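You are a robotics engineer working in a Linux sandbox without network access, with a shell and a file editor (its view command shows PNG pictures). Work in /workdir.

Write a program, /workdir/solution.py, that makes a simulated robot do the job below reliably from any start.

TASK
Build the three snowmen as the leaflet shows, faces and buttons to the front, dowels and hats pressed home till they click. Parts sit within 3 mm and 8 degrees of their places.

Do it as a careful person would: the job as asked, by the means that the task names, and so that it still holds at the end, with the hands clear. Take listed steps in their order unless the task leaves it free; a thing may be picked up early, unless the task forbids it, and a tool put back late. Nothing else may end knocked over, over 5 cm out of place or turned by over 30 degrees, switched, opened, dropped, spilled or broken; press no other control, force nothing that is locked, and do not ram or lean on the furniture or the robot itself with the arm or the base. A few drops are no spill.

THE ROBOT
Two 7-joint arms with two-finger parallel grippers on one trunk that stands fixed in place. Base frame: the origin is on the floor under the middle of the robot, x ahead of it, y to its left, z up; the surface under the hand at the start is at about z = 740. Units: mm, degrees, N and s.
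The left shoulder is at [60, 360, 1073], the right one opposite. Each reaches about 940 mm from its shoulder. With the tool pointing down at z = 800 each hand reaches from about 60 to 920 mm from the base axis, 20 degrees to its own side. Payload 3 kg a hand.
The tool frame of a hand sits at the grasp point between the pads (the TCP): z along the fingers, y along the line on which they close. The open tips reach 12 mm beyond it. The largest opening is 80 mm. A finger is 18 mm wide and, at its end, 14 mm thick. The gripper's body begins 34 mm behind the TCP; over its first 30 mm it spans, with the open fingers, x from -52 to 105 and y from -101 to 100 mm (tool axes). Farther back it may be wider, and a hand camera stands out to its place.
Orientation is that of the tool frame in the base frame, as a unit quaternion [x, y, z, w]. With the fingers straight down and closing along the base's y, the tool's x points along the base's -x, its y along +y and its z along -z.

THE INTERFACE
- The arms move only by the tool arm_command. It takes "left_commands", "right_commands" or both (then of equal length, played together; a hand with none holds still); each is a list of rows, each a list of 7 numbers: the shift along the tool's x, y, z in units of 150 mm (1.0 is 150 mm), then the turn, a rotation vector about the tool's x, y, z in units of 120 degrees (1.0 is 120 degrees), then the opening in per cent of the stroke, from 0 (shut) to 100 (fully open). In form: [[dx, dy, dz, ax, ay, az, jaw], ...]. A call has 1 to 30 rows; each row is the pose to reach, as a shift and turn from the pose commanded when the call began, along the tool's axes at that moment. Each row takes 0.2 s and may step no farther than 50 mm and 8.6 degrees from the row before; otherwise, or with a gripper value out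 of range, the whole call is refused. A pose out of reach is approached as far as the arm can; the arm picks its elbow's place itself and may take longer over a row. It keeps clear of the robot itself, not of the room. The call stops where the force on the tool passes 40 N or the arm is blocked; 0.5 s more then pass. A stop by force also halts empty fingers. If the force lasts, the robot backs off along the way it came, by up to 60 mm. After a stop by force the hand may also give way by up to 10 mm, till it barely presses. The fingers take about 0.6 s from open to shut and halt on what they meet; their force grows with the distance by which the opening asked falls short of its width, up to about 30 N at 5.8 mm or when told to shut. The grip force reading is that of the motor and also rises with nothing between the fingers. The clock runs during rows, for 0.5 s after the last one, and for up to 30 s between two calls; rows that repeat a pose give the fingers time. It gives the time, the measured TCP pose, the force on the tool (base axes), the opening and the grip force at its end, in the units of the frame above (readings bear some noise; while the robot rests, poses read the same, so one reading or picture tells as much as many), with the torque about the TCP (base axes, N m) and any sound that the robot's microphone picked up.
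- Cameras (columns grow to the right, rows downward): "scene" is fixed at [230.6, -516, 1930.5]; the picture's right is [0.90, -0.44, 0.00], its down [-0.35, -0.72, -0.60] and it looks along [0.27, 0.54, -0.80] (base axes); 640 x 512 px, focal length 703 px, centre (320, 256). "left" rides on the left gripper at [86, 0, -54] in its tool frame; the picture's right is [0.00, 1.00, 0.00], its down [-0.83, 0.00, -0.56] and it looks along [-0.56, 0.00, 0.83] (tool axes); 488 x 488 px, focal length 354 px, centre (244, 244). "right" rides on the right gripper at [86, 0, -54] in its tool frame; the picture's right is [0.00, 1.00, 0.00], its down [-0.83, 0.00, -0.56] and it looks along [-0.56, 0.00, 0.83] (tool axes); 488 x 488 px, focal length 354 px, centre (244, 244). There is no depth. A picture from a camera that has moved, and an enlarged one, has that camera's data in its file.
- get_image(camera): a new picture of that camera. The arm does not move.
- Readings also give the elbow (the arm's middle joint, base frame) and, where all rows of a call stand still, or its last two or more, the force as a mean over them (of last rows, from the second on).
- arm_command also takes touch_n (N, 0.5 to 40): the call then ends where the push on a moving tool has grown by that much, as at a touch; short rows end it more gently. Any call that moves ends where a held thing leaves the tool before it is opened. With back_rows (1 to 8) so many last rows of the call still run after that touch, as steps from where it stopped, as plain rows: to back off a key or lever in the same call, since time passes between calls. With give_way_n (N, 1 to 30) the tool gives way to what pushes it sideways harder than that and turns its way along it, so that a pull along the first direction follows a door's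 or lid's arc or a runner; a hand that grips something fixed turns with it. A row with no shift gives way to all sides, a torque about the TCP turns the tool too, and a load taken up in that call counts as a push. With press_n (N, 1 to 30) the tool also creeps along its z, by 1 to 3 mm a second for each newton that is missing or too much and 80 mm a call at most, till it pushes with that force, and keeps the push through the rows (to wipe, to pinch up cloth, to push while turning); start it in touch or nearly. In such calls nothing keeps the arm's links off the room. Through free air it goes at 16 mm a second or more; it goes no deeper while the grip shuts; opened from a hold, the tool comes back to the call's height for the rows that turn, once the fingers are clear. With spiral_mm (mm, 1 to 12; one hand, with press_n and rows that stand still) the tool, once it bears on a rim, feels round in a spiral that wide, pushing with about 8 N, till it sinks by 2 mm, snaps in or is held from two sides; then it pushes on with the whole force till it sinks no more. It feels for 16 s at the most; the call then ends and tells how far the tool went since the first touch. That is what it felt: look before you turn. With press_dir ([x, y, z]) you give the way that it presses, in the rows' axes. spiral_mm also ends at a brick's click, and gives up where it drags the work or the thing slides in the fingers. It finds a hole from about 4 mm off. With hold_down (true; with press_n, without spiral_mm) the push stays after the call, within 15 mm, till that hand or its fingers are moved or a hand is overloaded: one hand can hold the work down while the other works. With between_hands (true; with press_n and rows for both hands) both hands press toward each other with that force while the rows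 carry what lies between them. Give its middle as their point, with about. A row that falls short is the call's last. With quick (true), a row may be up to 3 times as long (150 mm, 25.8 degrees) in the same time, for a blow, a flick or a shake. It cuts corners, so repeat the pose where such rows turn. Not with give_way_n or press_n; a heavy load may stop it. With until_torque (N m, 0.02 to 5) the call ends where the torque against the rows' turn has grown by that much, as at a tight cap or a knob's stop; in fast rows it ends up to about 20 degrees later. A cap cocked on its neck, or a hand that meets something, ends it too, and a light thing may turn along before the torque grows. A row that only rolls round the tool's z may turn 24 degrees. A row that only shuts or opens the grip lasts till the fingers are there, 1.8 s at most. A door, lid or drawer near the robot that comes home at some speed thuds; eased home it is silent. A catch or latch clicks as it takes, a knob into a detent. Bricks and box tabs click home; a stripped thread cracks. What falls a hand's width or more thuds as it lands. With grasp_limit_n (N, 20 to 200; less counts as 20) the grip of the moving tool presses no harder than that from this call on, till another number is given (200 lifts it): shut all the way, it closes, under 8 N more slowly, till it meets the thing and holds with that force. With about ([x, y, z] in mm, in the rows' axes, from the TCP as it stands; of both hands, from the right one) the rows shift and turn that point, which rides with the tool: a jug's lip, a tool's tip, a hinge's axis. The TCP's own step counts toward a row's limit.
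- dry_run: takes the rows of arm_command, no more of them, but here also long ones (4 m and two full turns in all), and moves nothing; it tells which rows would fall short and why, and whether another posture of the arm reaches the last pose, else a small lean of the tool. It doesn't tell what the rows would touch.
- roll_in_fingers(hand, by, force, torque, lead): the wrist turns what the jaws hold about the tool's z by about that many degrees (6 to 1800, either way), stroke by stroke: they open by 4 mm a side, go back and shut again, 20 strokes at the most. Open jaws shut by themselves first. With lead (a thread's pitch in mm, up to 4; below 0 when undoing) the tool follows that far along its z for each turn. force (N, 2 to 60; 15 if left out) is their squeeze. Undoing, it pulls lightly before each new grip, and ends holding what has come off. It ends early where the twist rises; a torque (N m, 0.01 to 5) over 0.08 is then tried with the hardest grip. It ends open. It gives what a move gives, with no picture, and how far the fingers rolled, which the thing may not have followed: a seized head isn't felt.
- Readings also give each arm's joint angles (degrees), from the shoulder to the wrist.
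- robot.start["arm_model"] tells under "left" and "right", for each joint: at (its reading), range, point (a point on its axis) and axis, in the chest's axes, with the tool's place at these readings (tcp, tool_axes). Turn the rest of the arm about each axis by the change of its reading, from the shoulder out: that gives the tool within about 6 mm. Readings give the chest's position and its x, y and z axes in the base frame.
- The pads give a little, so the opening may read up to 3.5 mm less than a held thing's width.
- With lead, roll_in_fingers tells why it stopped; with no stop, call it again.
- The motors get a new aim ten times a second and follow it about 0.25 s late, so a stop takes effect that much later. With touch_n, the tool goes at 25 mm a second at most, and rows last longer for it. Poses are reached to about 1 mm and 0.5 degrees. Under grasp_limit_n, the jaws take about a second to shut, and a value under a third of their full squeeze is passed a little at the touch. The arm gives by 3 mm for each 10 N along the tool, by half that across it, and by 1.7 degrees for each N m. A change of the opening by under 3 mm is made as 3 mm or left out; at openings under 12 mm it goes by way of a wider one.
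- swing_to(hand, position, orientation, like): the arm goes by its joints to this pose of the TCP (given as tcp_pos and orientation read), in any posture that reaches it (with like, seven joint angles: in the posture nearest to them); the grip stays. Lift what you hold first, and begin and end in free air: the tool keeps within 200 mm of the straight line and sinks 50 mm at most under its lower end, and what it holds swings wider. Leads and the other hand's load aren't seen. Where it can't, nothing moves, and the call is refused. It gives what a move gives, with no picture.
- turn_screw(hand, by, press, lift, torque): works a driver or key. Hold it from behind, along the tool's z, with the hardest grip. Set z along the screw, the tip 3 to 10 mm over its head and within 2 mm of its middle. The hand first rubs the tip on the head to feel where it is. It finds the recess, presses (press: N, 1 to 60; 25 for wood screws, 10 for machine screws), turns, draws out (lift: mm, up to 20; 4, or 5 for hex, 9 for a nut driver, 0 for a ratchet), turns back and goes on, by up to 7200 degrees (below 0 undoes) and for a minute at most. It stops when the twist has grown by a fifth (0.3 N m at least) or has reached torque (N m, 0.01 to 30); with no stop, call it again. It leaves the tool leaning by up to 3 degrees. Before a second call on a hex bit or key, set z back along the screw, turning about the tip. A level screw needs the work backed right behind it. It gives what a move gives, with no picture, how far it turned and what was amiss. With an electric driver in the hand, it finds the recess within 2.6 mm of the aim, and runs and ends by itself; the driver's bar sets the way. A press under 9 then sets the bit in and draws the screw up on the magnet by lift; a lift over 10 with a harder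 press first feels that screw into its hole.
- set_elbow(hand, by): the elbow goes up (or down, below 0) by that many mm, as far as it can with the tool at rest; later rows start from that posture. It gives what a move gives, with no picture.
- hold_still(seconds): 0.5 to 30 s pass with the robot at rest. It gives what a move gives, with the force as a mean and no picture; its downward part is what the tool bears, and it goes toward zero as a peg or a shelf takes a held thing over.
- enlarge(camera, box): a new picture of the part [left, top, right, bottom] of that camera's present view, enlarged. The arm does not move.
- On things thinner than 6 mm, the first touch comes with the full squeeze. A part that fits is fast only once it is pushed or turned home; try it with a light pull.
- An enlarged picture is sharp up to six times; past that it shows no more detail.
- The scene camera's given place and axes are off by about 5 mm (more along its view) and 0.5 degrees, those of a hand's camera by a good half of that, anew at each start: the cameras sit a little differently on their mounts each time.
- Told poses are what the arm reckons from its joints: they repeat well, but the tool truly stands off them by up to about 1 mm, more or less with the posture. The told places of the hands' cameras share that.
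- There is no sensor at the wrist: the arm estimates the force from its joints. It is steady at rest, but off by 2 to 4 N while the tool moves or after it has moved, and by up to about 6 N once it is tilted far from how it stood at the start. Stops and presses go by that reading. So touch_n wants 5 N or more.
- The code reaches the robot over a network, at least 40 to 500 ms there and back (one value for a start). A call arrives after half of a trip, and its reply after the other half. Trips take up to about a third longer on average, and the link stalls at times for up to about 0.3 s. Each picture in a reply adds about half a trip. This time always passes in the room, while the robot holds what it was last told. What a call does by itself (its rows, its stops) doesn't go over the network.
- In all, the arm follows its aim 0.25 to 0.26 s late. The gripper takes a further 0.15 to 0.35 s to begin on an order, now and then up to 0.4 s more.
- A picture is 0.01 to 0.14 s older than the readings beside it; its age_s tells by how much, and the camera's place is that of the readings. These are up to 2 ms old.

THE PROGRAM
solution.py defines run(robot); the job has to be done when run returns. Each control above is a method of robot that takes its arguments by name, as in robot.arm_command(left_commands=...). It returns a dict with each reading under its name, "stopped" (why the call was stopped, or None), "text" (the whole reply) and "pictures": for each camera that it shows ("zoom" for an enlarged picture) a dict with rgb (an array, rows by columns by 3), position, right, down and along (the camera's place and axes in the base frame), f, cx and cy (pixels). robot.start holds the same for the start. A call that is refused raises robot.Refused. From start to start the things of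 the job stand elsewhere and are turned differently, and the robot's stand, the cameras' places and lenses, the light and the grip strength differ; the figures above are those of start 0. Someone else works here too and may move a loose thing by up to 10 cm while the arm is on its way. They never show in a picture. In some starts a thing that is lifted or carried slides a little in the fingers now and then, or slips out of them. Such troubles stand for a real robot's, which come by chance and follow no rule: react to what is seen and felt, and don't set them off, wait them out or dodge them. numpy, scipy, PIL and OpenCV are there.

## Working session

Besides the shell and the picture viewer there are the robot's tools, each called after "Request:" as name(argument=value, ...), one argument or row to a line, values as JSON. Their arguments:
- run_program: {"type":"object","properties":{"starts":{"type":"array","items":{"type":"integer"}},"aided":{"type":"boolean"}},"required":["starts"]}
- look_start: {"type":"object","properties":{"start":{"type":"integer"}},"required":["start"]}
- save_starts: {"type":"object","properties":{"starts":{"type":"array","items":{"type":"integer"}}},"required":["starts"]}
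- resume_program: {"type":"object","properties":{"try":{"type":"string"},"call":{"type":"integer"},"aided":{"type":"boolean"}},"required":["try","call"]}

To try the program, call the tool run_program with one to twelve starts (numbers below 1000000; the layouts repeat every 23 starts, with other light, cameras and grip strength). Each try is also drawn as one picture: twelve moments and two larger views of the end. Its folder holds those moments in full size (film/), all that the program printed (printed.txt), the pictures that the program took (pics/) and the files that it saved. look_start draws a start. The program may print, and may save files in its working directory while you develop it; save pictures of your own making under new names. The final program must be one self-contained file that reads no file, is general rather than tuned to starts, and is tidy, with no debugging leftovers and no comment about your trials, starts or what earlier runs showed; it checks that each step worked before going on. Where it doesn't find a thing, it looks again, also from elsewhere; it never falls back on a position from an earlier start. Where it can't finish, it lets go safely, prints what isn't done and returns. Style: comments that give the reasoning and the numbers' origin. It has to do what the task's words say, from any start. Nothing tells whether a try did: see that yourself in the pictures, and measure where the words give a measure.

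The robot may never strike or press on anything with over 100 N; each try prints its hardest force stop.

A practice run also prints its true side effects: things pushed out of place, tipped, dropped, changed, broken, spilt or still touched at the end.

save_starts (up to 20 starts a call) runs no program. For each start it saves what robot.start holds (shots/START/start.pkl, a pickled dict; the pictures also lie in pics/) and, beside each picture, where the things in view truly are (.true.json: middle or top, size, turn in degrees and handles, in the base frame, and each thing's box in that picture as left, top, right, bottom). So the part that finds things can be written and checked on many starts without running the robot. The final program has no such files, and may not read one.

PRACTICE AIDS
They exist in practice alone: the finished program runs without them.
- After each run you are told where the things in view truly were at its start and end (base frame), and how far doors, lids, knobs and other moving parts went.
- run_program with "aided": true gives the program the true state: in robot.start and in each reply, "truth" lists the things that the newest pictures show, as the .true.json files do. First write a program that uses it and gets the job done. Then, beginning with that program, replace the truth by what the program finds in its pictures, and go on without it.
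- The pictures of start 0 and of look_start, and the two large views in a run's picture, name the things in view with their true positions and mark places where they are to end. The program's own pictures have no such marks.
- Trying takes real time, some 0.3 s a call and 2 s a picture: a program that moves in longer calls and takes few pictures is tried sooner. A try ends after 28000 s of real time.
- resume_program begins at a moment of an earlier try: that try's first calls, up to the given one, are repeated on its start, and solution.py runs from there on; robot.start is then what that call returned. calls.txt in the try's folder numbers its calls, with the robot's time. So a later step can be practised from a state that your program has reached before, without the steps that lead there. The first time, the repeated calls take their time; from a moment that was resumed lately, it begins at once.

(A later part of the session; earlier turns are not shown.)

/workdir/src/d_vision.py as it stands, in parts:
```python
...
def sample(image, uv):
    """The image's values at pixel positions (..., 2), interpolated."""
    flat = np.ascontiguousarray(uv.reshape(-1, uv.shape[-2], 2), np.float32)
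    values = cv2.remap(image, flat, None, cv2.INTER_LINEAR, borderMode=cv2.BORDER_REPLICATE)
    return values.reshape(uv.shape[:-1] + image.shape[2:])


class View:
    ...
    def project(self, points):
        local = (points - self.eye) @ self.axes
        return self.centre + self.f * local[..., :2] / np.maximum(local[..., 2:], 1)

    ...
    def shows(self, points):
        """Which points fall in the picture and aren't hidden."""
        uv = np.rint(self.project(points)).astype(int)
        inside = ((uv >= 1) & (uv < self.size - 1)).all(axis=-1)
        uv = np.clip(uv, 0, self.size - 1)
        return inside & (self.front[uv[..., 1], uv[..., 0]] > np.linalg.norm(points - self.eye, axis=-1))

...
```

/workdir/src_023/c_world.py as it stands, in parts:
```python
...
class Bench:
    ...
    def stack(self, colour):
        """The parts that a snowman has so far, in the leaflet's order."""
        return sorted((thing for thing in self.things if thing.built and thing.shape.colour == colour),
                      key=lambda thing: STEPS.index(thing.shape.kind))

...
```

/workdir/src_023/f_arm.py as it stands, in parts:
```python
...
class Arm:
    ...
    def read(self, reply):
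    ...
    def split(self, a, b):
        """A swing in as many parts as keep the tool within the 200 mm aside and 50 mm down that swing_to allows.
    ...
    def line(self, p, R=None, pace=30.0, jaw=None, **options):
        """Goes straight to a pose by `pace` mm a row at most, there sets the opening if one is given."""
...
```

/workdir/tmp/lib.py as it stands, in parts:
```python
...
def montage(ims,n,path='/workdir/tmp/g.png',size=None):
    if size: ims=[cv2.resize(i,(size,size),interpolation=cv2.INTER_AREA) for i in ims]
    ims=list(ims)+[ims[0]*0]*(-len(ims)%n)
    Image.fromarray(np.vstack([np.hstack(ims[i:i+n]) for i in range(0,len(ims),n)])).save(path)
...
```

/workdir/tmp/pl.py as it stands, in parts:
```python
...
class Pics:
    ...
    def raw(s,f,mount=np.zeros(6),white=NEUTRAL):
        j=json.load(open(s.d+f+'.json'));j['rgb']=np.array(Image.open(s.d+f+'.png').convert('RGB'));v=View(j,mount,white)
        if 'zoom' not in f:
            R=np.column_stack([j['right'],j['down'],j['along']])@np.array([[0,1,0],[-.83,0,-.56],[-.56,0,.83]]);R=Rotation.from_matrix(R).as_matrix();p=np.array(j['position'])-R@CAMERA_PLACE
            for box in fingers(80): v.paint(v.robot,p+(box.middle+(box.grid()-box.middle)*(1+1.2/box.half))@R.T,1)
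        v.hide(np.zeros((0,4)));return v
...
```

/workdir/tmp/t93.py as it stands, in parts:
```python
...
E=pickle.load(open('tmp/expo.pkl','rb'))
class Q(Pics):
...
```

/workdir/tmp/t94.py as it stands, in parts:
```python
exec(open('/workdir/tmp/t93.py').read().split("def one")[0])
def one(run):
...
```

View /workdir/tmp/g.png

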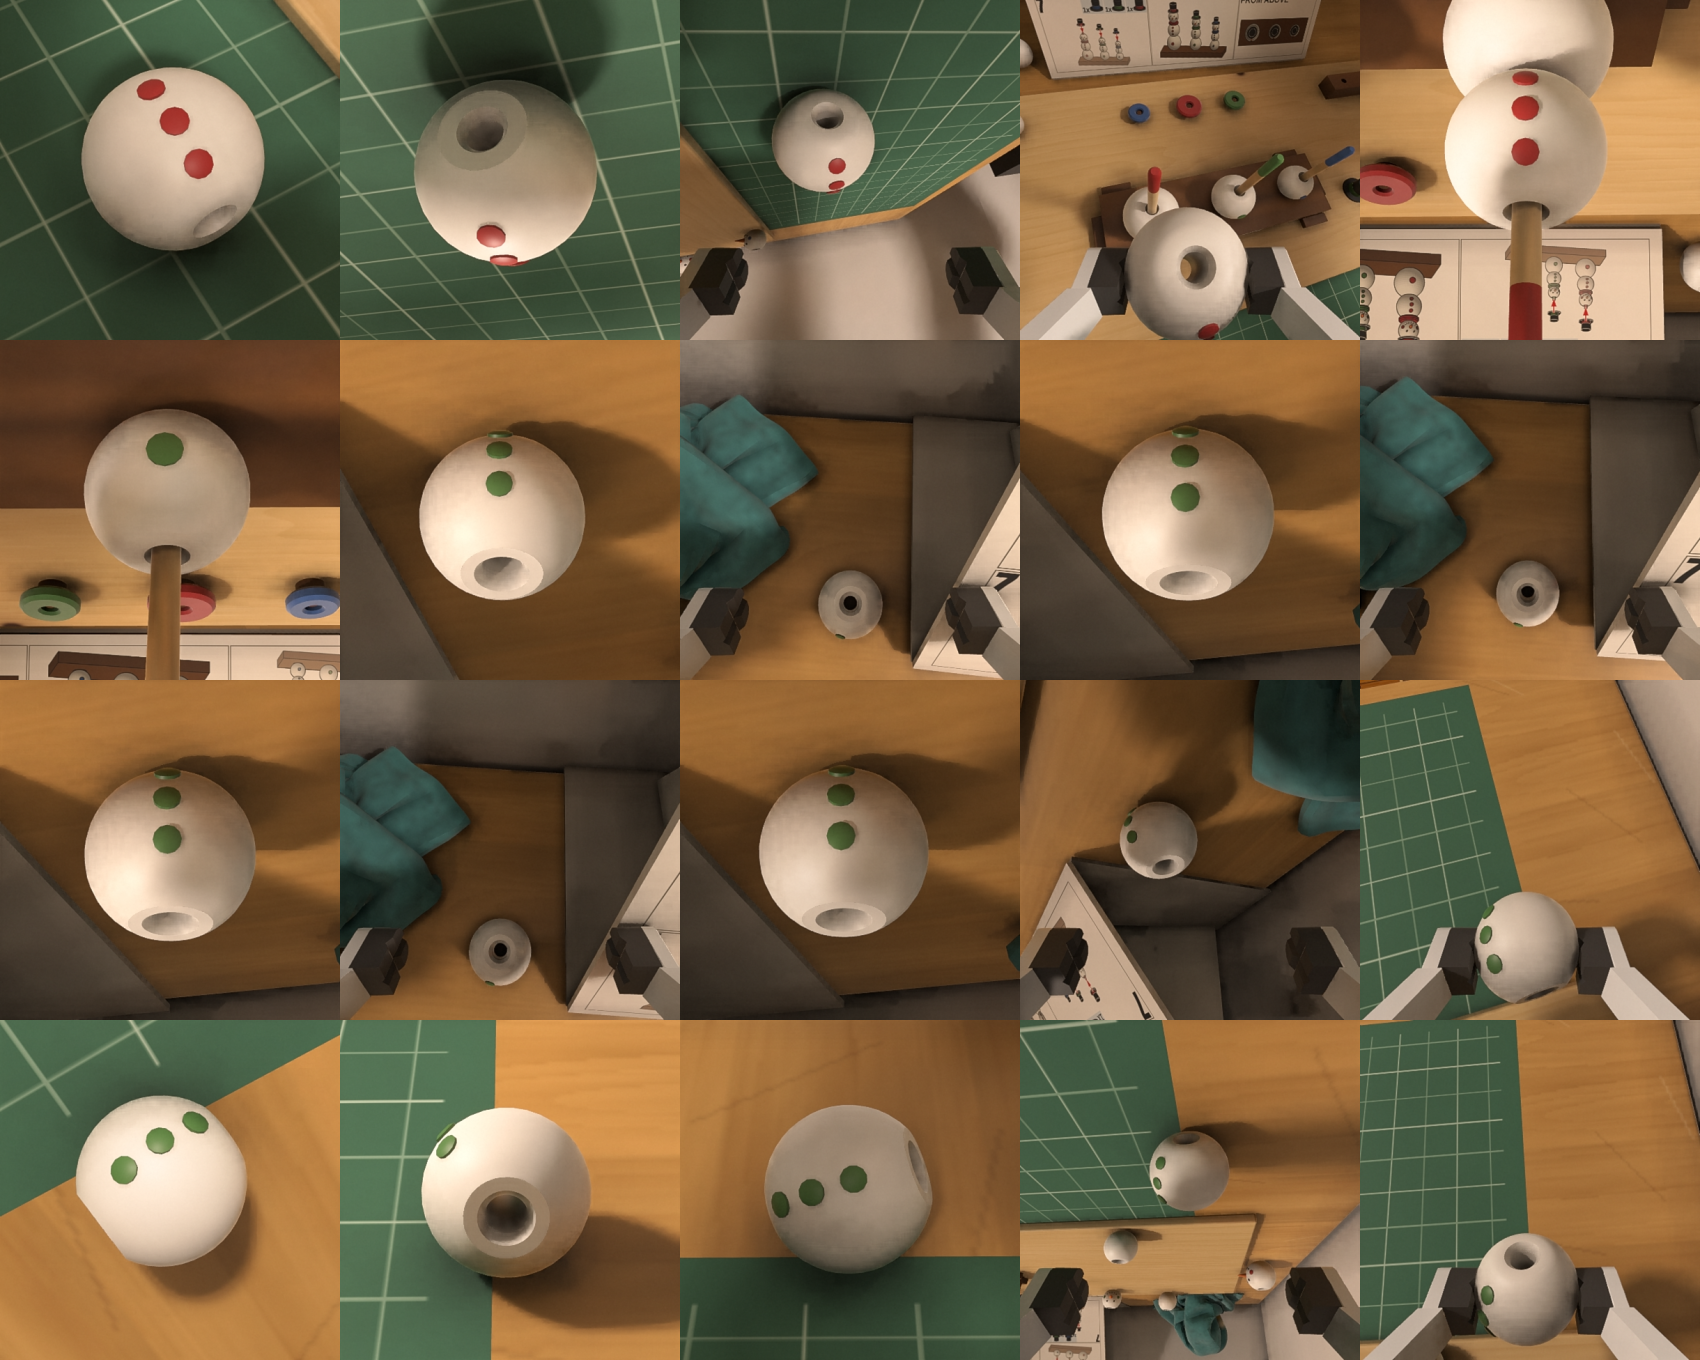

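```bash
cd /workdir && cat > tmp/t100.py <<'E'
exec(open('/workdir/tmp/t93.py').read().split("def one")[0])
by={}
for r in sorted(E):
    if E[r]: by.setdefault(int(r.split('start')[1])%23,[]).append(r)
ims=[]
xs=np.arange(150,300,1.);ys=np.arange(260,-360,-1.)
for lay in range(23):
    r=by[lay][-1];P=Q(r);b=P.bench
    # rectified strip on the leaflet's plane, from the right camera's first zoom/survey and left ones
    acc=np.zeros((len(xs),len(ys),3));w=np.zeros((len(xs),len(ys)))
    X_,Y_=np.meshgrid(xs[::-1],ys,indexing='ij');Z_=np.where(X_>228,740+(X_-228)/np.tan(np.radians(28.7)),740)
    pts=b.origin+np.stack([X_,Y_,Z_],-1)@b.axes.T
    fs=[(f,'left') for f in P.fs if 'left' in f and not f.startswith('00')][:4]+[(f,'right') for f in P.fs if 'right' in f and not f.startswith('00')][:1]
    for f,h in fs:
        v=P.raw(f,E[r][h]['mount']);ok=v.shows(pts)&(w==0);acc[ok]=sample(v.rgb,v.project(pts))[ok];w[ok]=1
    im=np.clip(acc,0,255).astype(np.uint8)
    for y in (135,-292): cv2.line(im,(int(260-y),0),(int(260-y),149),(255,0,255),1)
    cv2.putText(im,'%d %s'%(lay,np.round(b.origin[:2])),(5,140),0,.5,(255,255,255),1)
    ims.append(im)
montage(ims,3)
E
python3 tmp/t100.py
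```

```text
(no output)
```

View /workdir/tmp/g.png

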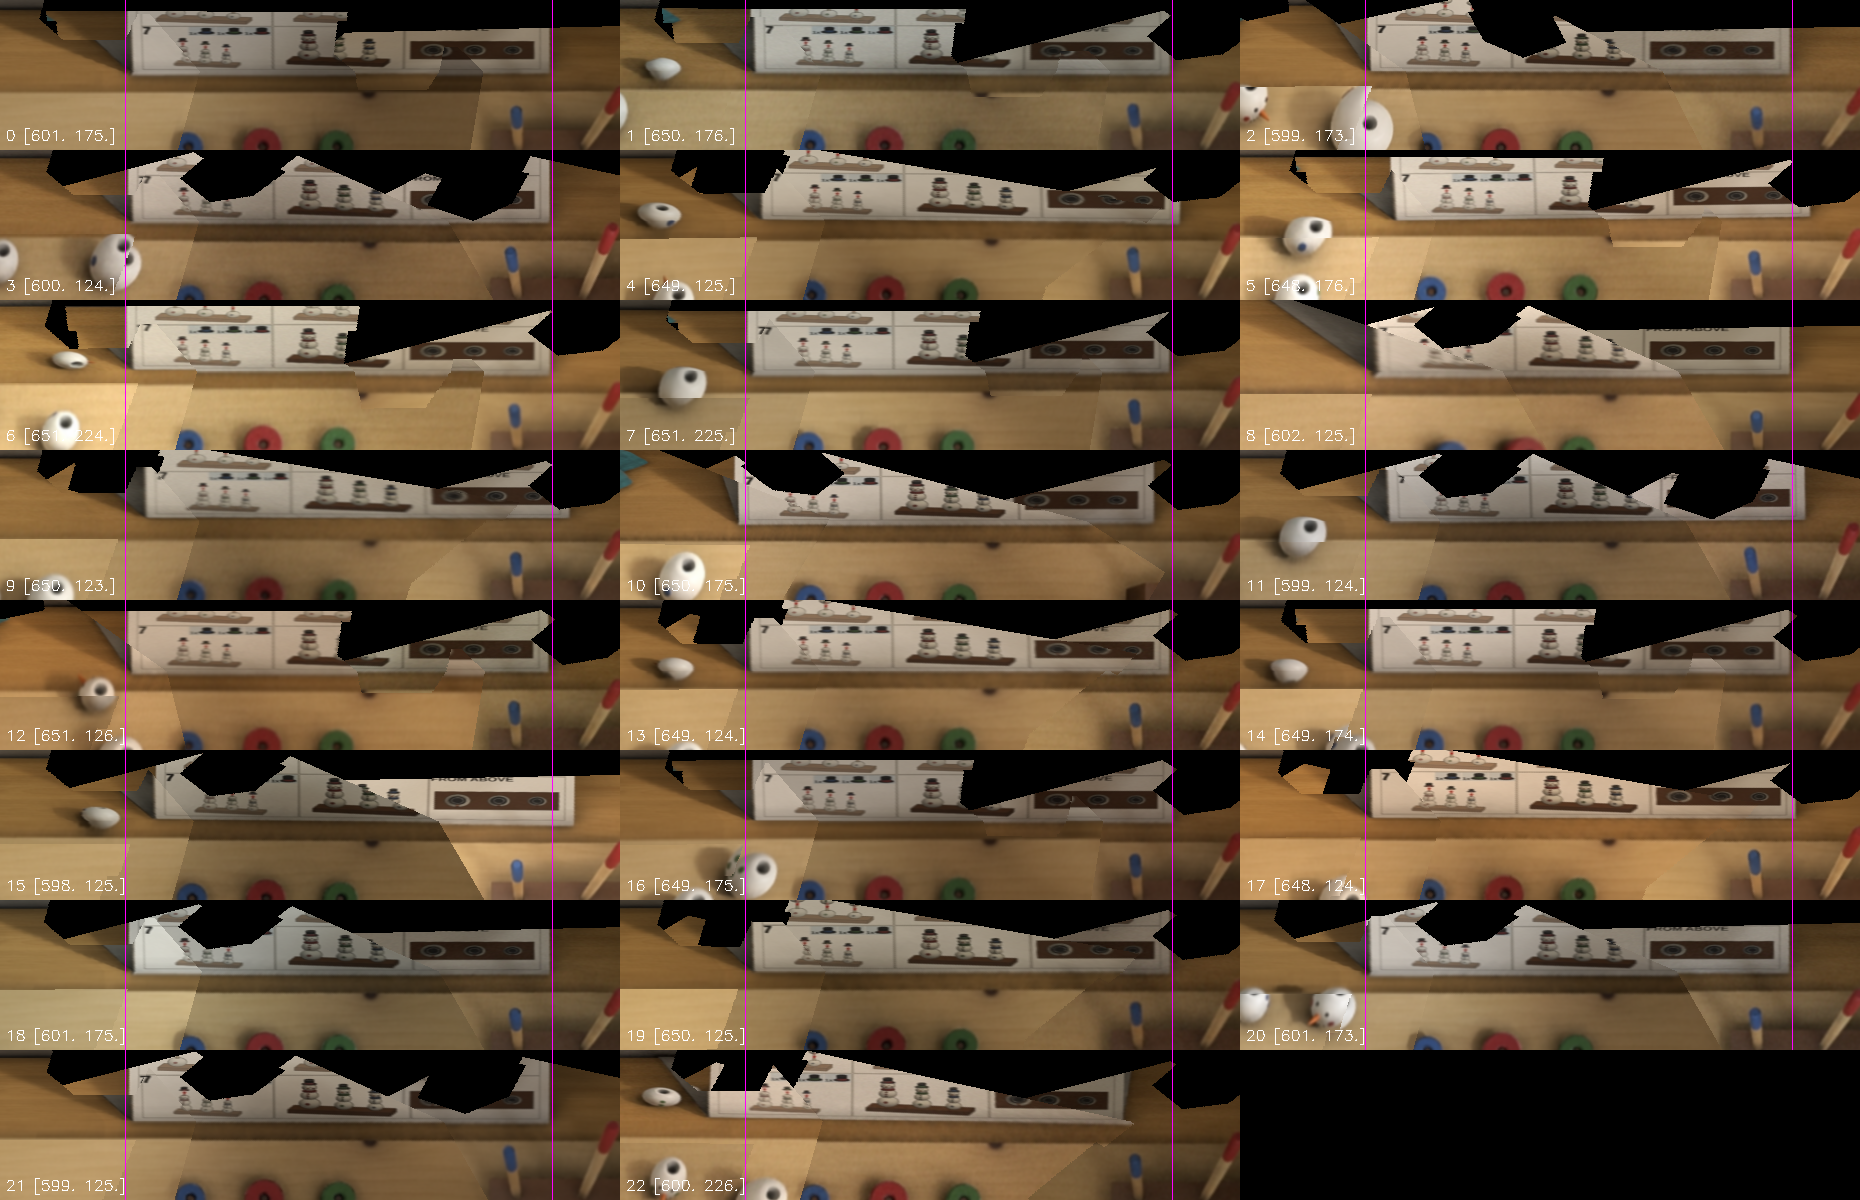

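```bash
cd /workdir; ls; cat mk.sh; wc -l src/*; diff -r src src_023; cat src/c_world.py
```

```text
exp
mk.sh
pics
runs
shots
solution.py
src
src_012
src_014
src_015
src_016
src_017
src_018
src_019
src_020
src_021
src_022
src_023
start0
tmp
#!/bin/bash
cd /workdir; if [ "$1" = dev ]; then cat src/*.py exp/dev.py $2 > solution.py; else cat src/*.py > solution.py; fi; python3 tmp/chk.py; wc -l solution.py
    27 src/00_head.py
    91 src/a_kin.py
   119 src/b_parts.py
   186 src/c_world.py
   245 src/d_vision.py
   425 src/e_find.py
   309 src/f_arm.py
   256 src/g_plan.py
   637 src/h_job.py
  2295 total
diff -r src/d_vision.py src_023/d_vision.py
36,37c36
<         raw = cv2.GaussianBlur(picture['rgb'].astype(np.float32), (0, 0), 0.9)
<         self.rgb = raw * np.float32(NEUTRAL / white)
---
>         self.rgb = cv2.GaussianBlur(picture['rgb'].astype(np.float32), (0, 0), 0.9) * np.float32(NEUTRAL / white)
43,46d41
<         # Beads and wood may clip at 255, first in red and then in green, which falsifies their tones.
<         # They are put back on the line from white to wood, and the blue tells where on it.
<         b = np.where(raw[..., 1] > 248, np.where((b > -0.08) | (raw[..., 2] > 240), -0.06, -0.36), b).astype(a.dtype)
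<         a = np.where(raw[..., :2].max(axis=2) > 248, np.maximum(a, 0.02 - b / 2), a)


# ---------------------------------------------------------------- the bench, and what may collide

class Box:
    """A box from its x, y and z ranges, turned by `lean` degrees about y through its middle."""

    def __init__(self, x, y, z, lean=0.0):
        ranges = np.array([x, y, z], float)
        self.middle, self.half, self.axes = ranges.mean(axis=1), np.abs(np.diff(ranges)[:, 0]) / 2, turn(Y, lean)

    def distance(self, points):
        """Distance of points from the box; below zero inside it."""
        beyond = np.abs((points - self.middle) @ self.axes) - self.half
        outside = np.maximum(beyond, 0)
        return np.sqrt(np.einsum('...i,...i', outside, outside)) + np.minimum(beyond.max(axis=-1), 0)

    def entry(self, origin, rays, grown=0.0):
        """How far along each ray from the origin the box begins; inf where the ray passes it."""
        start, rays = (origin - self.middle) @ self.axes, rays @ self.axes + 1e-9
        a, b = (-self.half - grown - start) / rays, (self.half + grown - start) / rays
        near, far = np.minimum(a, b).max(axis=-1), np.maximum(a, b).min(axis=-1)
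        return np.where((near < far) & (near > 0), near, np.inf)

    def grid(self, spacing=np.inf):
        """Its corners, and points along its edges."""
        ticks = [np.linspace(-1, 1, 2 + int(2 * half / spacing)) for half in self.half]
        points = np.stack(np.meshgrid(*ticks), axis=-1).reshape(-1, 3)
        return self.middle + (points[(np.abs(points) == 1).sum(axis=1) >= 2] * self.half) @ self.axes.T


# The fixed furniture, measured in pictures from the middle of the snowmen's base (x back, y left).
TABLE_TOP, BOARD_TOP, BASE_TOP = 740.0, 749.0, 770.0
SURFACES = [Box((-1000, 1000), (-1500, 1500), (0, TABLE_TOP)),
            Box((-113, 210), (-440, 440), (0, BOARD_TOP)),
            Box((-40, 40), (-133, 137), (0, BASE_TOP)),
            *(Box((137, 153), (y - 8, y + 8), (0, 756)) for y in (-70, 0, 70))]  # the scarves' stands
RACK_TOP, RACK_FLOOR, RACK_HOLES = 772.0, 753.0, (-379.5, -319.5, -259.5)
RACK = Box((127, 163), (-407, -231), (0, RACK_TOP))
DOOR = Box((-358, 433), (-828, -757), (0, 2100))      # it stands open along the table's right end
OBSTACLES = [RACK, DOOR,
             Box((-53, 53), (98, 135), (0, 759)),                             # stops round the base
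             Box((-53, 53), (-131, -96), (0, 759)),
             Box((-21, 21), (-146, 150), (0, 759)),
             Box((-1000, 1000), (524, 900), (0, 2500)),                       # left wall
             Box((433, 900), (-1500, 1500), (0, 2500)),                       # back wall
             Box((-325, -180), (-872, -696), (960, 1080)),                    # the door's levers
             Box((303, 363), (-292, 135), (712, 1012), lean=28.7),            # leaflet
             Box((265, 500), (-1500, 300), (1020, 1115)),                     # chalk shelf
             Box((-700, 60), (425, 600), (1255, 1350)),                       # coat pegs
             Box((225, 430), (265, 465), (0, 775)),                           # crumpled cloth
             Box((235, 400), (325, 410), (0, 805)),
             Box((262, 400), (305, 430), (0, 848)),
             Box((-20, 430), (-900, -455), (0, 790))]                         # towel
TABLE_RANGE = np.array([(-375, 430), (-620, 520)])

# The hand in its tool frame: the spans that the robot tells, refined from pictures.
HAND = [Box((-20.5, 20.5), (-101, 101), (-56, -34)), Box((-26, 26), (-101, 101), (-80, -56)),
        Box((-32, 32), (-104, 101), (-107, -80)), Box((-45, 45), (-45, 45), (-160, -107)),
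        Box((-32, 32), (-104, 84), (-145, -107)), Box((-52, -20), (-16, 16), (-80, -44)),
        Box((81, 105), (-13, 13), (-76, -52), lean=-34),                      # camera
        Box((28, 84), (-5, 5), (-86.5, -76.5), lean=-22)]                     # its stalk
HAND_POINTS = np.vstack([box.grid(30) for box in HAND])
CAMERA_PLACE, CAMERA_LEAN = np.array([86.0, 0, -54]), 34.2
WIDEST = 80.0
TRUNK = np.array([(0, 0, z, 70.0) for z in range(700, 1300, 50)])


def fingers(gap):
    """The two fingertips and the two finger bodies at that opening."""
    return [Box(x, side * (gap / 2 + np.array(y)), z) for side in (-1, 1)
            for x, y, z in [((-9, 9), (0, 14), (-6, 12)), ((-10.5, 10.5), (3, 26), (-34, -6))]]


def hand_axes(azimuth, pitch, roll=0.0):
    """Tool axes with the camera's side toward `azimuth` and the fingers leaning that way by `pitch`."""
    return turn(Z, azimuth) @ turn(X, roll) @ turn(-Y, pitch) @ np.diag([1.0, -1, -1])


def carried(balls, p, R):
    """Spheres (x, y, z, radius) given in a frame, at one or many poses of that frame."""
    centres = np.asarray(p)[..., None, :] + balls[:, :3] @ np.swapaxes(R, -1, -2)
    return np.concatenate([centres, np.broadcast_to(balls[:, 3:], centres.shape[:-1] + (1,))], axis=-1)


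def between(balls, others):
    """Least distance of each set of spheres (n, m, 4) from the other spheres."""
    flat = balls.reshape(-1, 4)
    apart = cdist(flat[:, :3], others[:, :3]) - flat[:, 3:] - others[:, 3]
    return apart.reshape(len(balls), -1).min(axis=1, initial=FAR)


FAR = 60.0      # clearances beyond this are of no interest


class Thing:
    """A part on the bench. Till a bead's spots are seen, its shape is a guess by size and its turn is open."""

    def __init__(self, shape, p, R):
        self.shape, self.p, self.R = shape, p, R
        self.named = self.oriented = not shape.is_bead
        self.built = self.clicked = False
        self.pixel = np.inf         # pixel size (mm) of the finest picture that has placed it
        self.hint = None            # the way its face seemed to look in a distant picture
        self.expected = None        # the orientation in which the hand has set it down
        self.examined = False       # whether it has been looked at closely where it now lies
        self.moves = 0              # how often it has been set down anew
        self.hemmed_in = False      # whether a search for a free grasp has failed on it before

    def is_standing_dowel(self):
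        return self.shape.kind == 'dowel' and self.R[2, 2] > 0.95

    def balls(self):
        return carried(self.shape.balls if self.oriented else self.shape.balls[:1], self.p, self.R)


class Bench:
    """Where the base and the parts are."""

    def __init__(self):
        self.origin, self.axes = np.zeros(3), np.eye(3)
        self.things = []

    def local(self, points):
        return (points - self.origin) @ self.axes

    def point(self, x, y, z):
        return self.origin + self.axes @ np.array([x, y, z], float)

    def socket(self, colour):
        return self.point(0, SOCKET_ALONG[colour], BASE_TOP)

    def ground(self, points):
        """Height of the surface under the points."""
        xy = self.local(points)[..., :2]
        return np.max([(box.middle[2] + box.half[2]) * (np.abs(xy - box.middle[:2]) < box.half[:2]).all(axis=-1)
                       for box in SURFACES], axis=0)

    def on_table(self, points):
        xy = self.local(points)[..., :2]
        return ((xy > TABLE_RANGE[:, 0]) & (xy < TABLE_RANGE[:, 1])).all(axis=-1)

    def seat(self, shape):
        """The pose that the leaflet gives a part; a bead's face looks to the base's front."""
        below = [SHAPES[kind, shape.colour] for kind in STEPS[1:STEPS.index(shape.kind)]]
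        foot = -SOCKET_DEPTH if shape.kind == 'dowel' else sum(part.high - part.low for part in below)
        return self.socket(shape.colour) + (foot - shape.low) * Z, self.axes @ turn(Z, 180)

    def known(self, shape):
        return next((thing for thing in self.things if thing.named and thing.shape is shape), None)

    def stack(self, colour):
        """The parts that a snowman has so far, in the leaflet's order."""
        return sorted((thing for thing in self.things if thing.built and thing.shape.colour == colour),
                      key=lambda thing: STEPS.index(thing.shape.kind))

    def engaged(self, thing, depth=2.0):
        """Whether a part is on its dowel, or a dowel in its socket, by that many mm at least."""
        shape, seat = thing.shape, self.seat(thing.shape)[0]
        mouth = BASE_TOP if shape.kind == 'dowel' else BASE_TOP - SOCKET_DEPTH + DOWEL_LENGTH[shape.colour]
        return np.linalg.norm((thing.p - seat)[:2]) < 7 and seat[2] - 8 < thing.p[2] < mouth - shape.low - depth

    def balls(self, skip=()):
        return np.vstack([np.zeros((0, 4))] + [thing.balls() for thing in self.things if thing not in skip])

    def room(self, balls, boxes=SURFACES + OBSTACLES):
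        """Least distance of each set of spheres (n, m, 4) from the furniture."""
        centres, radii = self.local(balls[..., :3]), balls[..., 3]
        middles = centres.mean(axis=1)
        extent = (np.linalg.norm(centres - middles[:, None], axis=2) + radii).max(axis=1)
        least = np.full(len(balls), FAR)
        for box in boxes:
            near = box.distance(middles) - extent < least
            least[near] = np.minimum(least[near], (box.distance(centres[near]) - radii[near]).min(axis=1))
        return least

    def hand_room(self, p, R, gap, skip=()):
        """Least distance of the hand, at each pose, from the furniture and the parts."""
        boxes = HAND + fingers(gap)
        points = np.vstack([HAND_POINTS] + [box.grid(10) for box in boxes[len(HAND):]])
        least = self.room(carried(np.column_stack([points, np.zeros(len(points))]), p, R))
        balls = self.balls(skip)
        pose, ball = np.nonzero(cdist(p - 55 * R[:, :, 2], balls[:, :3]) - balls[:, 3] < 140 + least[:, None])
        local = np.einsum('ni,nij->nj', balls[ball, :3] - p[pose], R[pose])
        np.minimum.at(least, pose, np.min([box.distance(local) for box in boxes], axis=0) - balls[ball, 3])
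        return least
```

```bash
cd /workdir; cat tmp/t100.py; echo ------; cat tmp/t93.py; echo -----; cat tmp/pl.py; echo ----; cat tmp/ed.py
```

```text
exec(open('/workdir/tmp/t93.py').read().split("def one")[0])
by={}
for r in sorted(E):
    if E[r]: by.setdefault(int(r.split('start')[1])%23,[]).append(r)
ims=[]
xs=np.arange(150,300,1.);ys=np.arange(260,-360,-1.)
for lay in range(23):
    r=by[lay][-1];P=Q(r);b=P.bench
    # rectified strip on the leaflet's plane, from the right camera's first zoom/survey and left ones
    acc=np.zeros((len(xs),len(ys),3));w=np.zeros((len(xs),len(ys)))
    X_,Y_=np.meshgrid(xs[::-1],ys,indexing='ij');Z_=np.where(X_>228,740+(X_-228)/np.tan(np.radians(28.7)),740)
    pts=b.origin+np.stack([X_,Y_,Z_],-1)@b.axes.T
    fs=[(f,'left') for f in P.fs if 'left' in f and not f.startswith('00')][:4]+[(f,'right') for f in P.fs if 'right' in f and not f.startswith('00')][:1]
    for f,h in fs:
        v=P.raw(f,E[r][h]['mount']);ok=v.shows(pts)&(w==0);acc[ok]=sample(v.rgb,v.project(pts))[ok];w[ok]=1
    im=np.clip(acc,0,255).astype(np.uint8)
    for y in (135,-292): cv2.line(im,(int(260-y),0),(int(260-y),149),(255,0,255),1)
    cv2.putText(im,'%d %s'%(lay,np.round(b.origin[:2])),(5,140),0,.5,(255,255,255),1)
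    ims.append(im)
montage(ims,3)
------
# hat discovery in the first survey picture of the right camera, old and new white
exec(open('/workdir/tmp/pl.py').read())
from multiprocessing import Pool
E=pickle.load(open('tmp/expo.pkl','rb'))
class Q(Pics):
    def __init__(s,run):
        s.d='/workdir/runs/%s/pics/'%run
        s.fs=sorted((f[:-4] for f in os.listdir(s.d) if f.endswith('.png')),key=lambda f:int(f.split('_')[0]))
        s.bench=Bench();s.bench.origin,s.bench.axes=E[run]['origin'],E[run]['axes']
def new_white(o):
    s=np.vstack(o['board']);b=np.median(s[s[:,0]<=max(245,np.percentile(s[:,0],5))],0);return NEUTRAL*b/b[1]/BOARD_TINT*max(1,np.median(s[:,1])/BOARD_GREEN)
def one(run):
    P=Q(run);o=E[run]['right'];f=next(f for f in P.fs if 'right' in f and not f.startswith('00'));out=[]
    for w in o['white'],new_white(o):
        v=P.raw(f,o['mount'],w);P.bench.things=[];observe(P.bench,v)
        hats=[t for t in P.bench.things if t.shape.kind=='hat'];v.hide(np.zeros((0,4)))
        out.append((len(hats),[round(v.match(t.shape.pieces,t.p,t.R)[1],2) for t in hats]))
    tops=[sample(v.rgb,v.project((t.p+t.shape.high*Z)[None]))[0] for t in hats]
    return np.median(np.vstack(o['board']),0)[1],run,out,np.round(np.mean(tops,0)) if tops else None
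if __name__=='__main__':
    with Pool(2) as p: res=p.map(one,[r for r in E if E[r]])
    for r in sorted(res,key=lambda r:r[0]): print(round(r[0]),r[1],[(n,[float(x) for x in a]) for n,a in r[2]],r[3])
-----
# views from a clean run's pics folder
exec(open('/workdir/tmp/lib.py').read())
import os
class Pics:
    def __init__(s,run):
        s.d='/workdir/runs/%s/pics/'%run
        s.fs=sorted((f[:-4] for f in os.listdir(s.d) if f.endswith('.png')),key=lambda f:int(f.split('_')[0]))
        b=s.bench=Bench();z=[f for f in s.fs if 'zoom' in f];s.cal={}
        b.origin,b.axes=find_base(s.raw(z[0]))
        first_right=next(int(f.split('_')[0]) for f in s.fs if 'right' in f and not f.startswith('00'))
        for h,zz in (('left',z[:4]),('right',[f for f in z if int(f.split('_')[0])<first_right][-4:])):
            vs=[s.raw(f) for f in zz];r=calibrate(vs,b)
            if r: m,b.origin,b.axes=r
            else: m=np.zeros(6)
            s.cal[h]=m,white_in(vs,b)
    def raw(s,f,mount=np.zeros(6),white=NEUTRAL):
        j=json.load(open(s.d+f+'.json'));j['rgb']=np.array(Image.open(s.d+f+'.png').convert('RGB'));v=View(j,mount,white)
        if 'zoom' not in f:
            R=np.column_stack([j['right'],j['down'],j['along']])@np.array([[0,1,0],[-.83,0,-.56],[-.56,0,.83]]);R=Rotation.from_matrix(R).as_matrix();p=np.array(j['position'])-R@CAMERA_PLACE
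            for box in fingers(80): v.paint(v.robot,p+(box.middle+(box.grid()-box.middle)*(1+1.2/box.half))@R.T,1)
        v.hide(np.zeros((0,4)));return v
    def view(s,f,h='left'): return s.raw(f,*s.cal[h])
----
def sub(path,a,b):
    path='/workdir/src/'+path
    s=open(path).read(); assert s.count(a)==1,(path,s.count(a),a); open(path,'w').write(s.replace(a,b))
def cut(path,a,b,new):
    path='/workdir/src/'+path
    s=open(path).read(); i=s.index(a); j=s.index(b,i) if b else len(s); open(path,'w').write(s[:i]+new+s[j:])
```

```bash
cd /workdir; cat src/h_job.py | sed -n 1,330p
```

```text
# ---------------------------------------------------------------- the job

# Places (from the base) over which pictures are taken: first the usual ones, then the rest of the table.
SURVEY = {'left': [(-70, 330), (170, 340), (90, 60), (-170, 110)], 'right': [(70, -290)]}
SEARCH = [(-240, 380), (-240, 100), (-240, -170), (-200, -420), (0, 440), (290, 220), (40, -120), (230, -370)]
# Headings, dips and distances from which a camera is calibrated; the last two are spares.
RING_VIEWS = [(0, 82, 380), (90, 60, 270), (0, 56, 200), (-90, 60, 270), (0, 40, 300), (0, 75, 230)]
PARK = {'left': (400, 480, 1050), 'right': (480, -300, 1050)}     # before each shoulder, out of the other arm's way
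ALL_ROUND = np.arange(0, 360, 15)


class Job:
    def __init__(self, robot):
        self.robot, self.bench = robot, Bench()
        self.arms = left, right = Arm(robot, 'left', self.bench), Arm(robot, 'right', self.bench)
        left.other, right.other = right, left
        self.focus = np.zeros(3)        # where the part in question was last known to be

    # ---- arms

    def park(self, arm):
        arm.hang_at(PARK[arm.side])

    def leave_door(self, arm):
        """A hand that starts behind the open door comes round its edge; one just before it steps straight away."""
        apart = (self.bench.local(arm.p) - DOOR.middle)[1]
        if apart < 0:
            for aside in -90, 40:
                arm.hang_at(self.bench.point(DOOR.middle[0] - DOOR.half[0] - 150, DOOR.middle[1] + aside, 1150))
        elif apart < 220:
            arm.line(arm.p + (60, 100, 0))

    def arms_for(self, point):
        """The arms, the better one for that place first. Both reach the base and what lies just right of it."""
        return self.arms if self.bench.local(point)[1] > -140 else self.arms[::-1]

    def face(self, point, azimuths, elevations, distances, arms=None, size=10.0, skip=(), toll=None):
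        """Brings a camera to look at the point from one of these sides, with a free view of `size` mm round it."""
        bench = self.bench
        for arm in arms or self.arms_for(point):
            self.park(arm.other)
            p, R = arm.camera_poses(point, *grid(azimuths, elevations, distances))
            sight = p + R @ CAMERA_PLACE - point
            runs = np.arange(size + 8, 150, 12)
            cone = np.concatenate([point + unit(sight)[:, None] * runs[:, None],
                                   np.broadcast_to(size * (1 - runs / 220)[:, None], (len(p), len(runs), 1))], axis=2)
            hidden = -np.minimum(bench.room(cone, OBSTACLES), between(cone, bench.balls(skip)))
            cost = np.maximum(hidden, 0) / 2 + (toll(unit(sight)) if toll else 0)
            cost[~arm.reaches(p, R) | (bench.hand_room(p, R, WIDEST) < 14)] = np.inf
            best = np.argsort(cost)[:min(100, np.isfinite(cost).sum())]
            q, seconds = arm.postures(p[best], R[best])
            if np.isfinite(seconds).any():
                arm.swing(q[(cost[best] + seconds).argmin()])
                return arm
        raise Trouble('no place for the camera')

    # ---- getting to know the bench

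    def locate_base(self):
        """The rings in a start picture. Where they don't show, the hands step to the right, but short of the door."""
        pictures = self.robot.start['pictures']
        for _ in range(3):
            for view in [arm.seen(pictures[arm.side]) for arm in self.arms] + [View(pictures['scene'])]:
                found = find_base(view)
                if found:
                    self.bench.origin, self.bench.axes = found
                    return
            for arm in self.arms[::-1]:
                if arm.p[1] > -270:
                    arm.line(arm.p - 130 * Y)
            pictures = {name: self.robot.get_image(camera=name)['pictures'][name] for name in pictures}
        raise Trouble('the base is not to be seen')

    def calibrate(self, arm):
        """Pictures of the rings from above, from both sides and from near by show how the camera is mounted."""
        views, spread = [], np.array([-20, 0, 20])
        for azimuth, elevation, distance in RING_VIEWS:
            middle = self.bench.point(0, 0, BASE_TOP)
            try:
                self.face(middle, azimuth + spread, elevation + spread / 4, [distance], [arm],
                          toll=lambda sight: angle(-sight, direction(azimuth, -elevation)) / 8)
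            except Trouble:
                continue
            views.append(arm.view(middle, 115 if views else 170))
            if len(views) == 1:
                self.bench.origin, self.bench.axes = find_base(views[0]) or (self.bench.origin, self.bench.axes)
            result = len(views) >= 4 and calibrate(views, self.bench)
            if result:
                arm.mount, self.bench.origin, self.bench.axes = result
                arm.white = white_in(views, self.bench)
                return
        raise Trouble(f'the {arm.side} camera does not see the rings well enough')

    def survey(self, spot, distance=370):
        point = self.bench.point(*spot, TABLE_TOP + 10)
        arm = self.face(point, ALL_ROUND[::2], (66, 76, 86), [distance], toll=lambda sight: 12 * (1 - sight[:, 2]))
        view = arm.view()
        observe(self.bench, view)
        return view

    # ---- finding a part

    def candidates(self, shape, tolerance):
        """The part itself, or else the unnamed ones of its sort and about its size, the likeliest first."""
        if self.bench.known(shape):
            return [self.bench.known(shape)]
        alike = [other for other in SHAPES.values() if other.kind == shape.kind]
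        if shape.is_bead:
            alike = [other for other in BEAD_SHAPES if abs(other.radius - shape.radius) <= tolerance]
        things = [thing for thing in self.bench.things if not thing.named and thing.shape in alike]
        return sorted(things, key=lambda thing: (thing.examined, thing.moves + thing.hemmed_in,
                                                 abs(thing.shape.radius - shape.radius)))

    def find(self, shape):
        """The part, seen from near by; or a bead that may be it, but has to be moved before it can be read."""
        bench, focus = self.bench, self.focus
        spots = [spot for side in SURVEY.values() for spot in side] + SEARCH
        spots = [bench.local(focus)[:2]] + sorted(spots, key=lambda spot: np.linalg.norm(bench.local(focus)[:2] - spot))
        strays, tried = [], np.zeros((0, 3))        # patches of its colour that no known part explains
        for looks in range(45):
            things = self.candidates(shape, 2.1 if looks < 4 or spots else 20)
            if things and things[0].examined:
                self.focus = things[0].p
                return things[0]
            try:
                if things:
                    self.examine(things[0])
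                elif strays:
                    place = strays.pop(0)
                    if np.count_nonzero(cdist([place], tried) < 25) < 2:
                        tried = np.vstack([tried, place])
                        self.examine_part(shape, place)
                elif spots:
                    view = self.survey(spots.pop(0), 320)
                    patches = [] if shape.is_bead else patches_of(view, shape, open_table(view, bench))
                    strays = sorted((view.at_height(uv, TABLE_TOP + 20) for uv in patches),
                                    key=lambda place: np.linalg.norm(place - focus))[:3]
                else:
                    break
            except Trouble as trouble:
                print(f'While looking for the {shape.name}: {trouble}')
        return None

    def examine(self, thing):
        bench, thing.examined, self.focus = self.bench, True, thing.p
        if thing.shape.is_bead:
            self.examine_bead(thing)
        elif thing.named and bench.engaged(thing):
            self.inspect(thing, self.arms)
        elif not thing.is_standing_dowel():
            # It is looked for anew, as a far picture may have mistaken it.
            bench.things.remove(thing)
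            seen = self.examine_part(thing.shape, thing.p)
            if seen:
                seen.moves, seen.hemmed_in = thing.moves, thing.hemmed_in
        elif thing.pixel > 0.7:
            observe(bench, self.face(thing.p, ALL_ROUND, (42, 52), (170, 210), skip=[thing]).view())

    def examine_part(self, shape, place):
        """Close pictures from two or three sides show a scarf, hat or dowel however it lies. Returns it, or None."""
        bench, views = self.bench, []
        shapes = [shape] + [other for other in SHAPES.values()
                            if other.kind == shape.kind == 'hat' and other is not shape and not bench.known(other)]
        # The hand has to keep off it though it isn't known yet.
        blank = Thing(SHAPES['ball', 'red'], place, np.eye(3))

        def toll(sight):
            return sum(np.maximum(0, 60 - angle(sight, view.eye - place)) / 3 for view in views) + 3 * sight[:, 2]

        for _ in range(3):
            bench.things.append(blank)
            try:
                arm = self.face(place, ALL_ROUND, (42, 55, 68), (170, 210), size=20, skip=[blank], toll=toll)
            finally:
                bench.things.remove(blank)
            views.append(arm.view())
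            thing = read_part(bench, views, shapes, place)
            if thing:
                thing.examined, thing.pixel = True, views[-1].pixel(thing.p)
                bench.things.append(thing)
                return thing
        return None

    def examine_bead(self, thing):
        """Walks the camera round a bead till its hole and its spots have shown what it is and how it lies."""
        bench, views = self.bench, []
        thing.oriented = False

        def toll(sight):
            """Toward the face if there is a hint of it, and away from the sides seen already."""
            novelty = np.min([85 + 0 * sight[:, 0]] + [angle(sight, view.eye - thing.p) for view in views], axis=0)
            if thing.hint is None:
                return -novelty / 5 + 4 * sight[:, 2]
            return -np.minimum(novelty, 25) / 2 + angle(sight, thing.hint + 0.5 * Z) / 5

        while len(views) < 5 and not thing.oriented:
            arm = self.face(thing.p, ALL_ROUND, (30, 42, 60), (165, 220),
                            size=thing.shape.radius, skip=[thing], toll=toll)
            views.append(arm.view(thing.p, thing.shape.radius + 18))
            views[-1].hide(bench.balls([thing]))
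            thing.hint, thing.pixel = None, 0.4
            if read_bead(bench, views, thing, [shape for shape in BEAD_SHAPES if not bench.known(shape)]) < 0.4:
                bench.things.remove(thing)
                observe(bench, arm.view())
                return
        if not thing.oriented:
            # Its face is likeliest on the side not seen. Taken to be there, it is turned to the robot when set down.
            unseen = -sum(unit(view.eye - thing.p) for view in views)
            x, y, _ = (unseen if thing.hint is None else thing.hint) @ thing.R
            thing.R = thing.R @ turn(Z, np.degrees(np.arctan2(y, x)))

    # ---- carrying a part

    def grasp(self, arm, thing, plan):
        bench, R, rise = self.bench, plan.pick.R, plan.pick.rise * Z
        arm.swing(plan.pick.posture)
        observe(bench, arm.view())
        if thing not in bench.things:
            raise Trouble('it is no longer where it was')
        p = thing.p - R @ plan.hold.p
        if bench.hand_room(p[None], R[None], plan.gap)[0] < -0.8:
            raise Trouble('something is in the way of the fingers')
        arm.line(p + rise, R, jaw=plan.gap)
        arm.feel(p, R, 8)
        landed = np.linalg.norm(arm.p - p) < 3
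        if landed and thing.shape.is_soft:
            arm.pinch(plan.width)       # a scarf's 9.5 mm hole squashes with it, and has to take the dowel
        elif landed:
            arm.grip(0)
        else:
            arm.shun(plan.pick.posture)
        # The pads give, so the opening reads up to 3.5 mm less than a hard part's width.
        if not (landed and arm.squeeze > 0.8 and -5.5 < arm.width - plan.width < 3):
            thing.examined, thing.pixel = False, np.inf
            arm.grip(plan.gap)
            arm.line(p + rise, R, jaw=WIDEST)
            raise Trouble('the fingers did not close on it' if landed else 'the hand met something')
        # The fingers have drawn it to their middle.
        offset = (thing.p - arm.p) @ arm.R
        offset[1] = plan.hold.p[1]
        arm.held, arm.hold = thing, (offset, arm.R.T @ thing.R if thing.shape.is_bead else plan.hold.R)
        thing.p, thing.R = arm.p + arm.R @ offset, arm.R @ arm.hold[1]
        arm.gripped, arm.pick, arm.meant = arm.width, plan.pick._replace(p=p), plan.hold

    def lift(self, arm, rise):
        """Guarded, since a part that sticks on its dowel would take the light base with it."""
        top = arm.aim[0] + rise * Z
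        arm.feel(top, force=9) if rise > HOVER else arm.line(top)
        if arm.has_lost() or arm.p[2] < top[2] - 5:
            raise Trouble('it did not come up with the hand')

    def approach(self, arm, destination, gap):
        """Carries the part to over its destination, by the hold it really has.

        A tight plan may fail on that by a hair; then the planned hold stands in for it, if the two are much alike.
        """
        (p, R), meant = arm.hold, arm.meant
        alike = np.linalg.norm(p - meant.p) < 2.5 and np.linalg.norm(turn_between(R, meant.R)) < 4
        station = destination(arm, arm.held, Holds(np.array([p, meant.p]), np.array([R, meant.R]), 0), gap)
        choice = station.best(np.array([0, 30 if alike else np.inf]))
        if np.isinf(choice.cost):
            raise Trouble('it cannot be put there as it is held')
        arm.swing(choice.posture)
        if arm.has_lost():
            raise Trouble('it has slipped out')
        return choice

    def gauge_hold(self, arm, view, play=0.9):
        """Measures how the part sits in the fingers. It may have slid down, and sideways by about `play` mm."""
        thing = arm.held
        shape = thing.shape
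        view.hide(self.bench.balls([thing]))
        # A bead's outline doesn't tell its tilt. A dowel's shows only by its foot, and that only in an enlarged
        # picture (taken with no play) in which the tip doesn't hide it.
        tilt_slack = 0.01 if shape.is_bead else 4
        if shape.kind == 'dowel' and (play or angle(view.eye - thing.p, thing.R[:, 2]) < 25):
            tilt_slack = max(play, 1)

        def fitted(slack, up=Z, drop=0, tilt=0):
            return fit(shape.pieces, thing.p - drop * up, turn(arm.R[:, 1], tilt) @ thing.R, [view],
                       4.0 if play else 7.0, slack, align(Z, up), tilt_slack)

        # One picture shows distance badly, so the hold is trusted unless a slid one fits clearly better.
        best = fitted([0.6 if play else 0.2] * 3)
        if play:
            up_at_pick = arm.R @ arm.pick.R[2]
            ups = [Z, up_at_pick] if angle(up_at_pick, Z) > 15 else [Z]
            may_be_tipped = shape.kind in ('scarf', 'hat') and best.support < 0.6
            starts = product(ups, (0, 6, -6), (-14, -7, 0, 7, 14) if may_be_tipped else [0])
            slid = max((fitted((play, play, 6), *start) for start in starts), key=lambda result: result.support)
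            best = slid if slid.support > best.support + 0.1 else best
        if best.support < 0.3:
            return
        R = best.R
        if shape.is_bead:
            axis, clear = find_hole([view], best.p, shape.radius, R[:, 2], 16)
            # The grasp itself is truer than this measure, unless the bead has turned by some degrees.
            if clear > 0.5 and angle(axis, R[:, 2]) > 3:
                R = align(R[:, 2], axis) @ R
        thing.p, thing.R = best.p, R
        arm.hold = (thing.p - arm.p) @ arm.R, arm.R.T @ R

    def release(self, arm, gap, rise):
        thing, arm.held = arm.held, None
        arm.line(arm.p, jaw=gap)        # aiming where it is takes the push off before the fingers open
        arm.line(arm.aim[0] + rise * Z, jaw=WIDEST)
        return thing

    def set_down(self, arm, gap):
        """Puts the held part on a spot that a picture shows to be free."""
        bench, thing = self.bench, arm.held
        for _ in range(4):
            choice = self.approach(arm, on_the_table, gap)
            p, R, view = thing.p + choice.p - arm.p, thing.R, arm.view()
            p[2] = bench.ground(p) + thing.shape.stand(R)
            self.gauge_hold(arm, view)
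            observe(bench, view, thing)
            room = between(carried(thing.shape.balls, p, R)[None], bench.balls([thing]))[0]
            if room > 5 and bench.hand_room(choice.p[None], choice.R[None], gap, [thing])[0] > 0:
                above = arm.holding(p + choice.rise * Z, R)
                arm.line(*above)
                arm.feel(*arm.holding(p - 0.7 * Z, R))
                # A part slides in the fingers by some 15 mm at most. Stopped higher, it has met an unseen one.
                if thing.p[2] < p[2] + 18 or arm.has_lost():
                    break
                arm.line(*above)
                bench.things.append(Thing(SHAPES['ball', 'red'], p, np.eye(3)))
        else:
```

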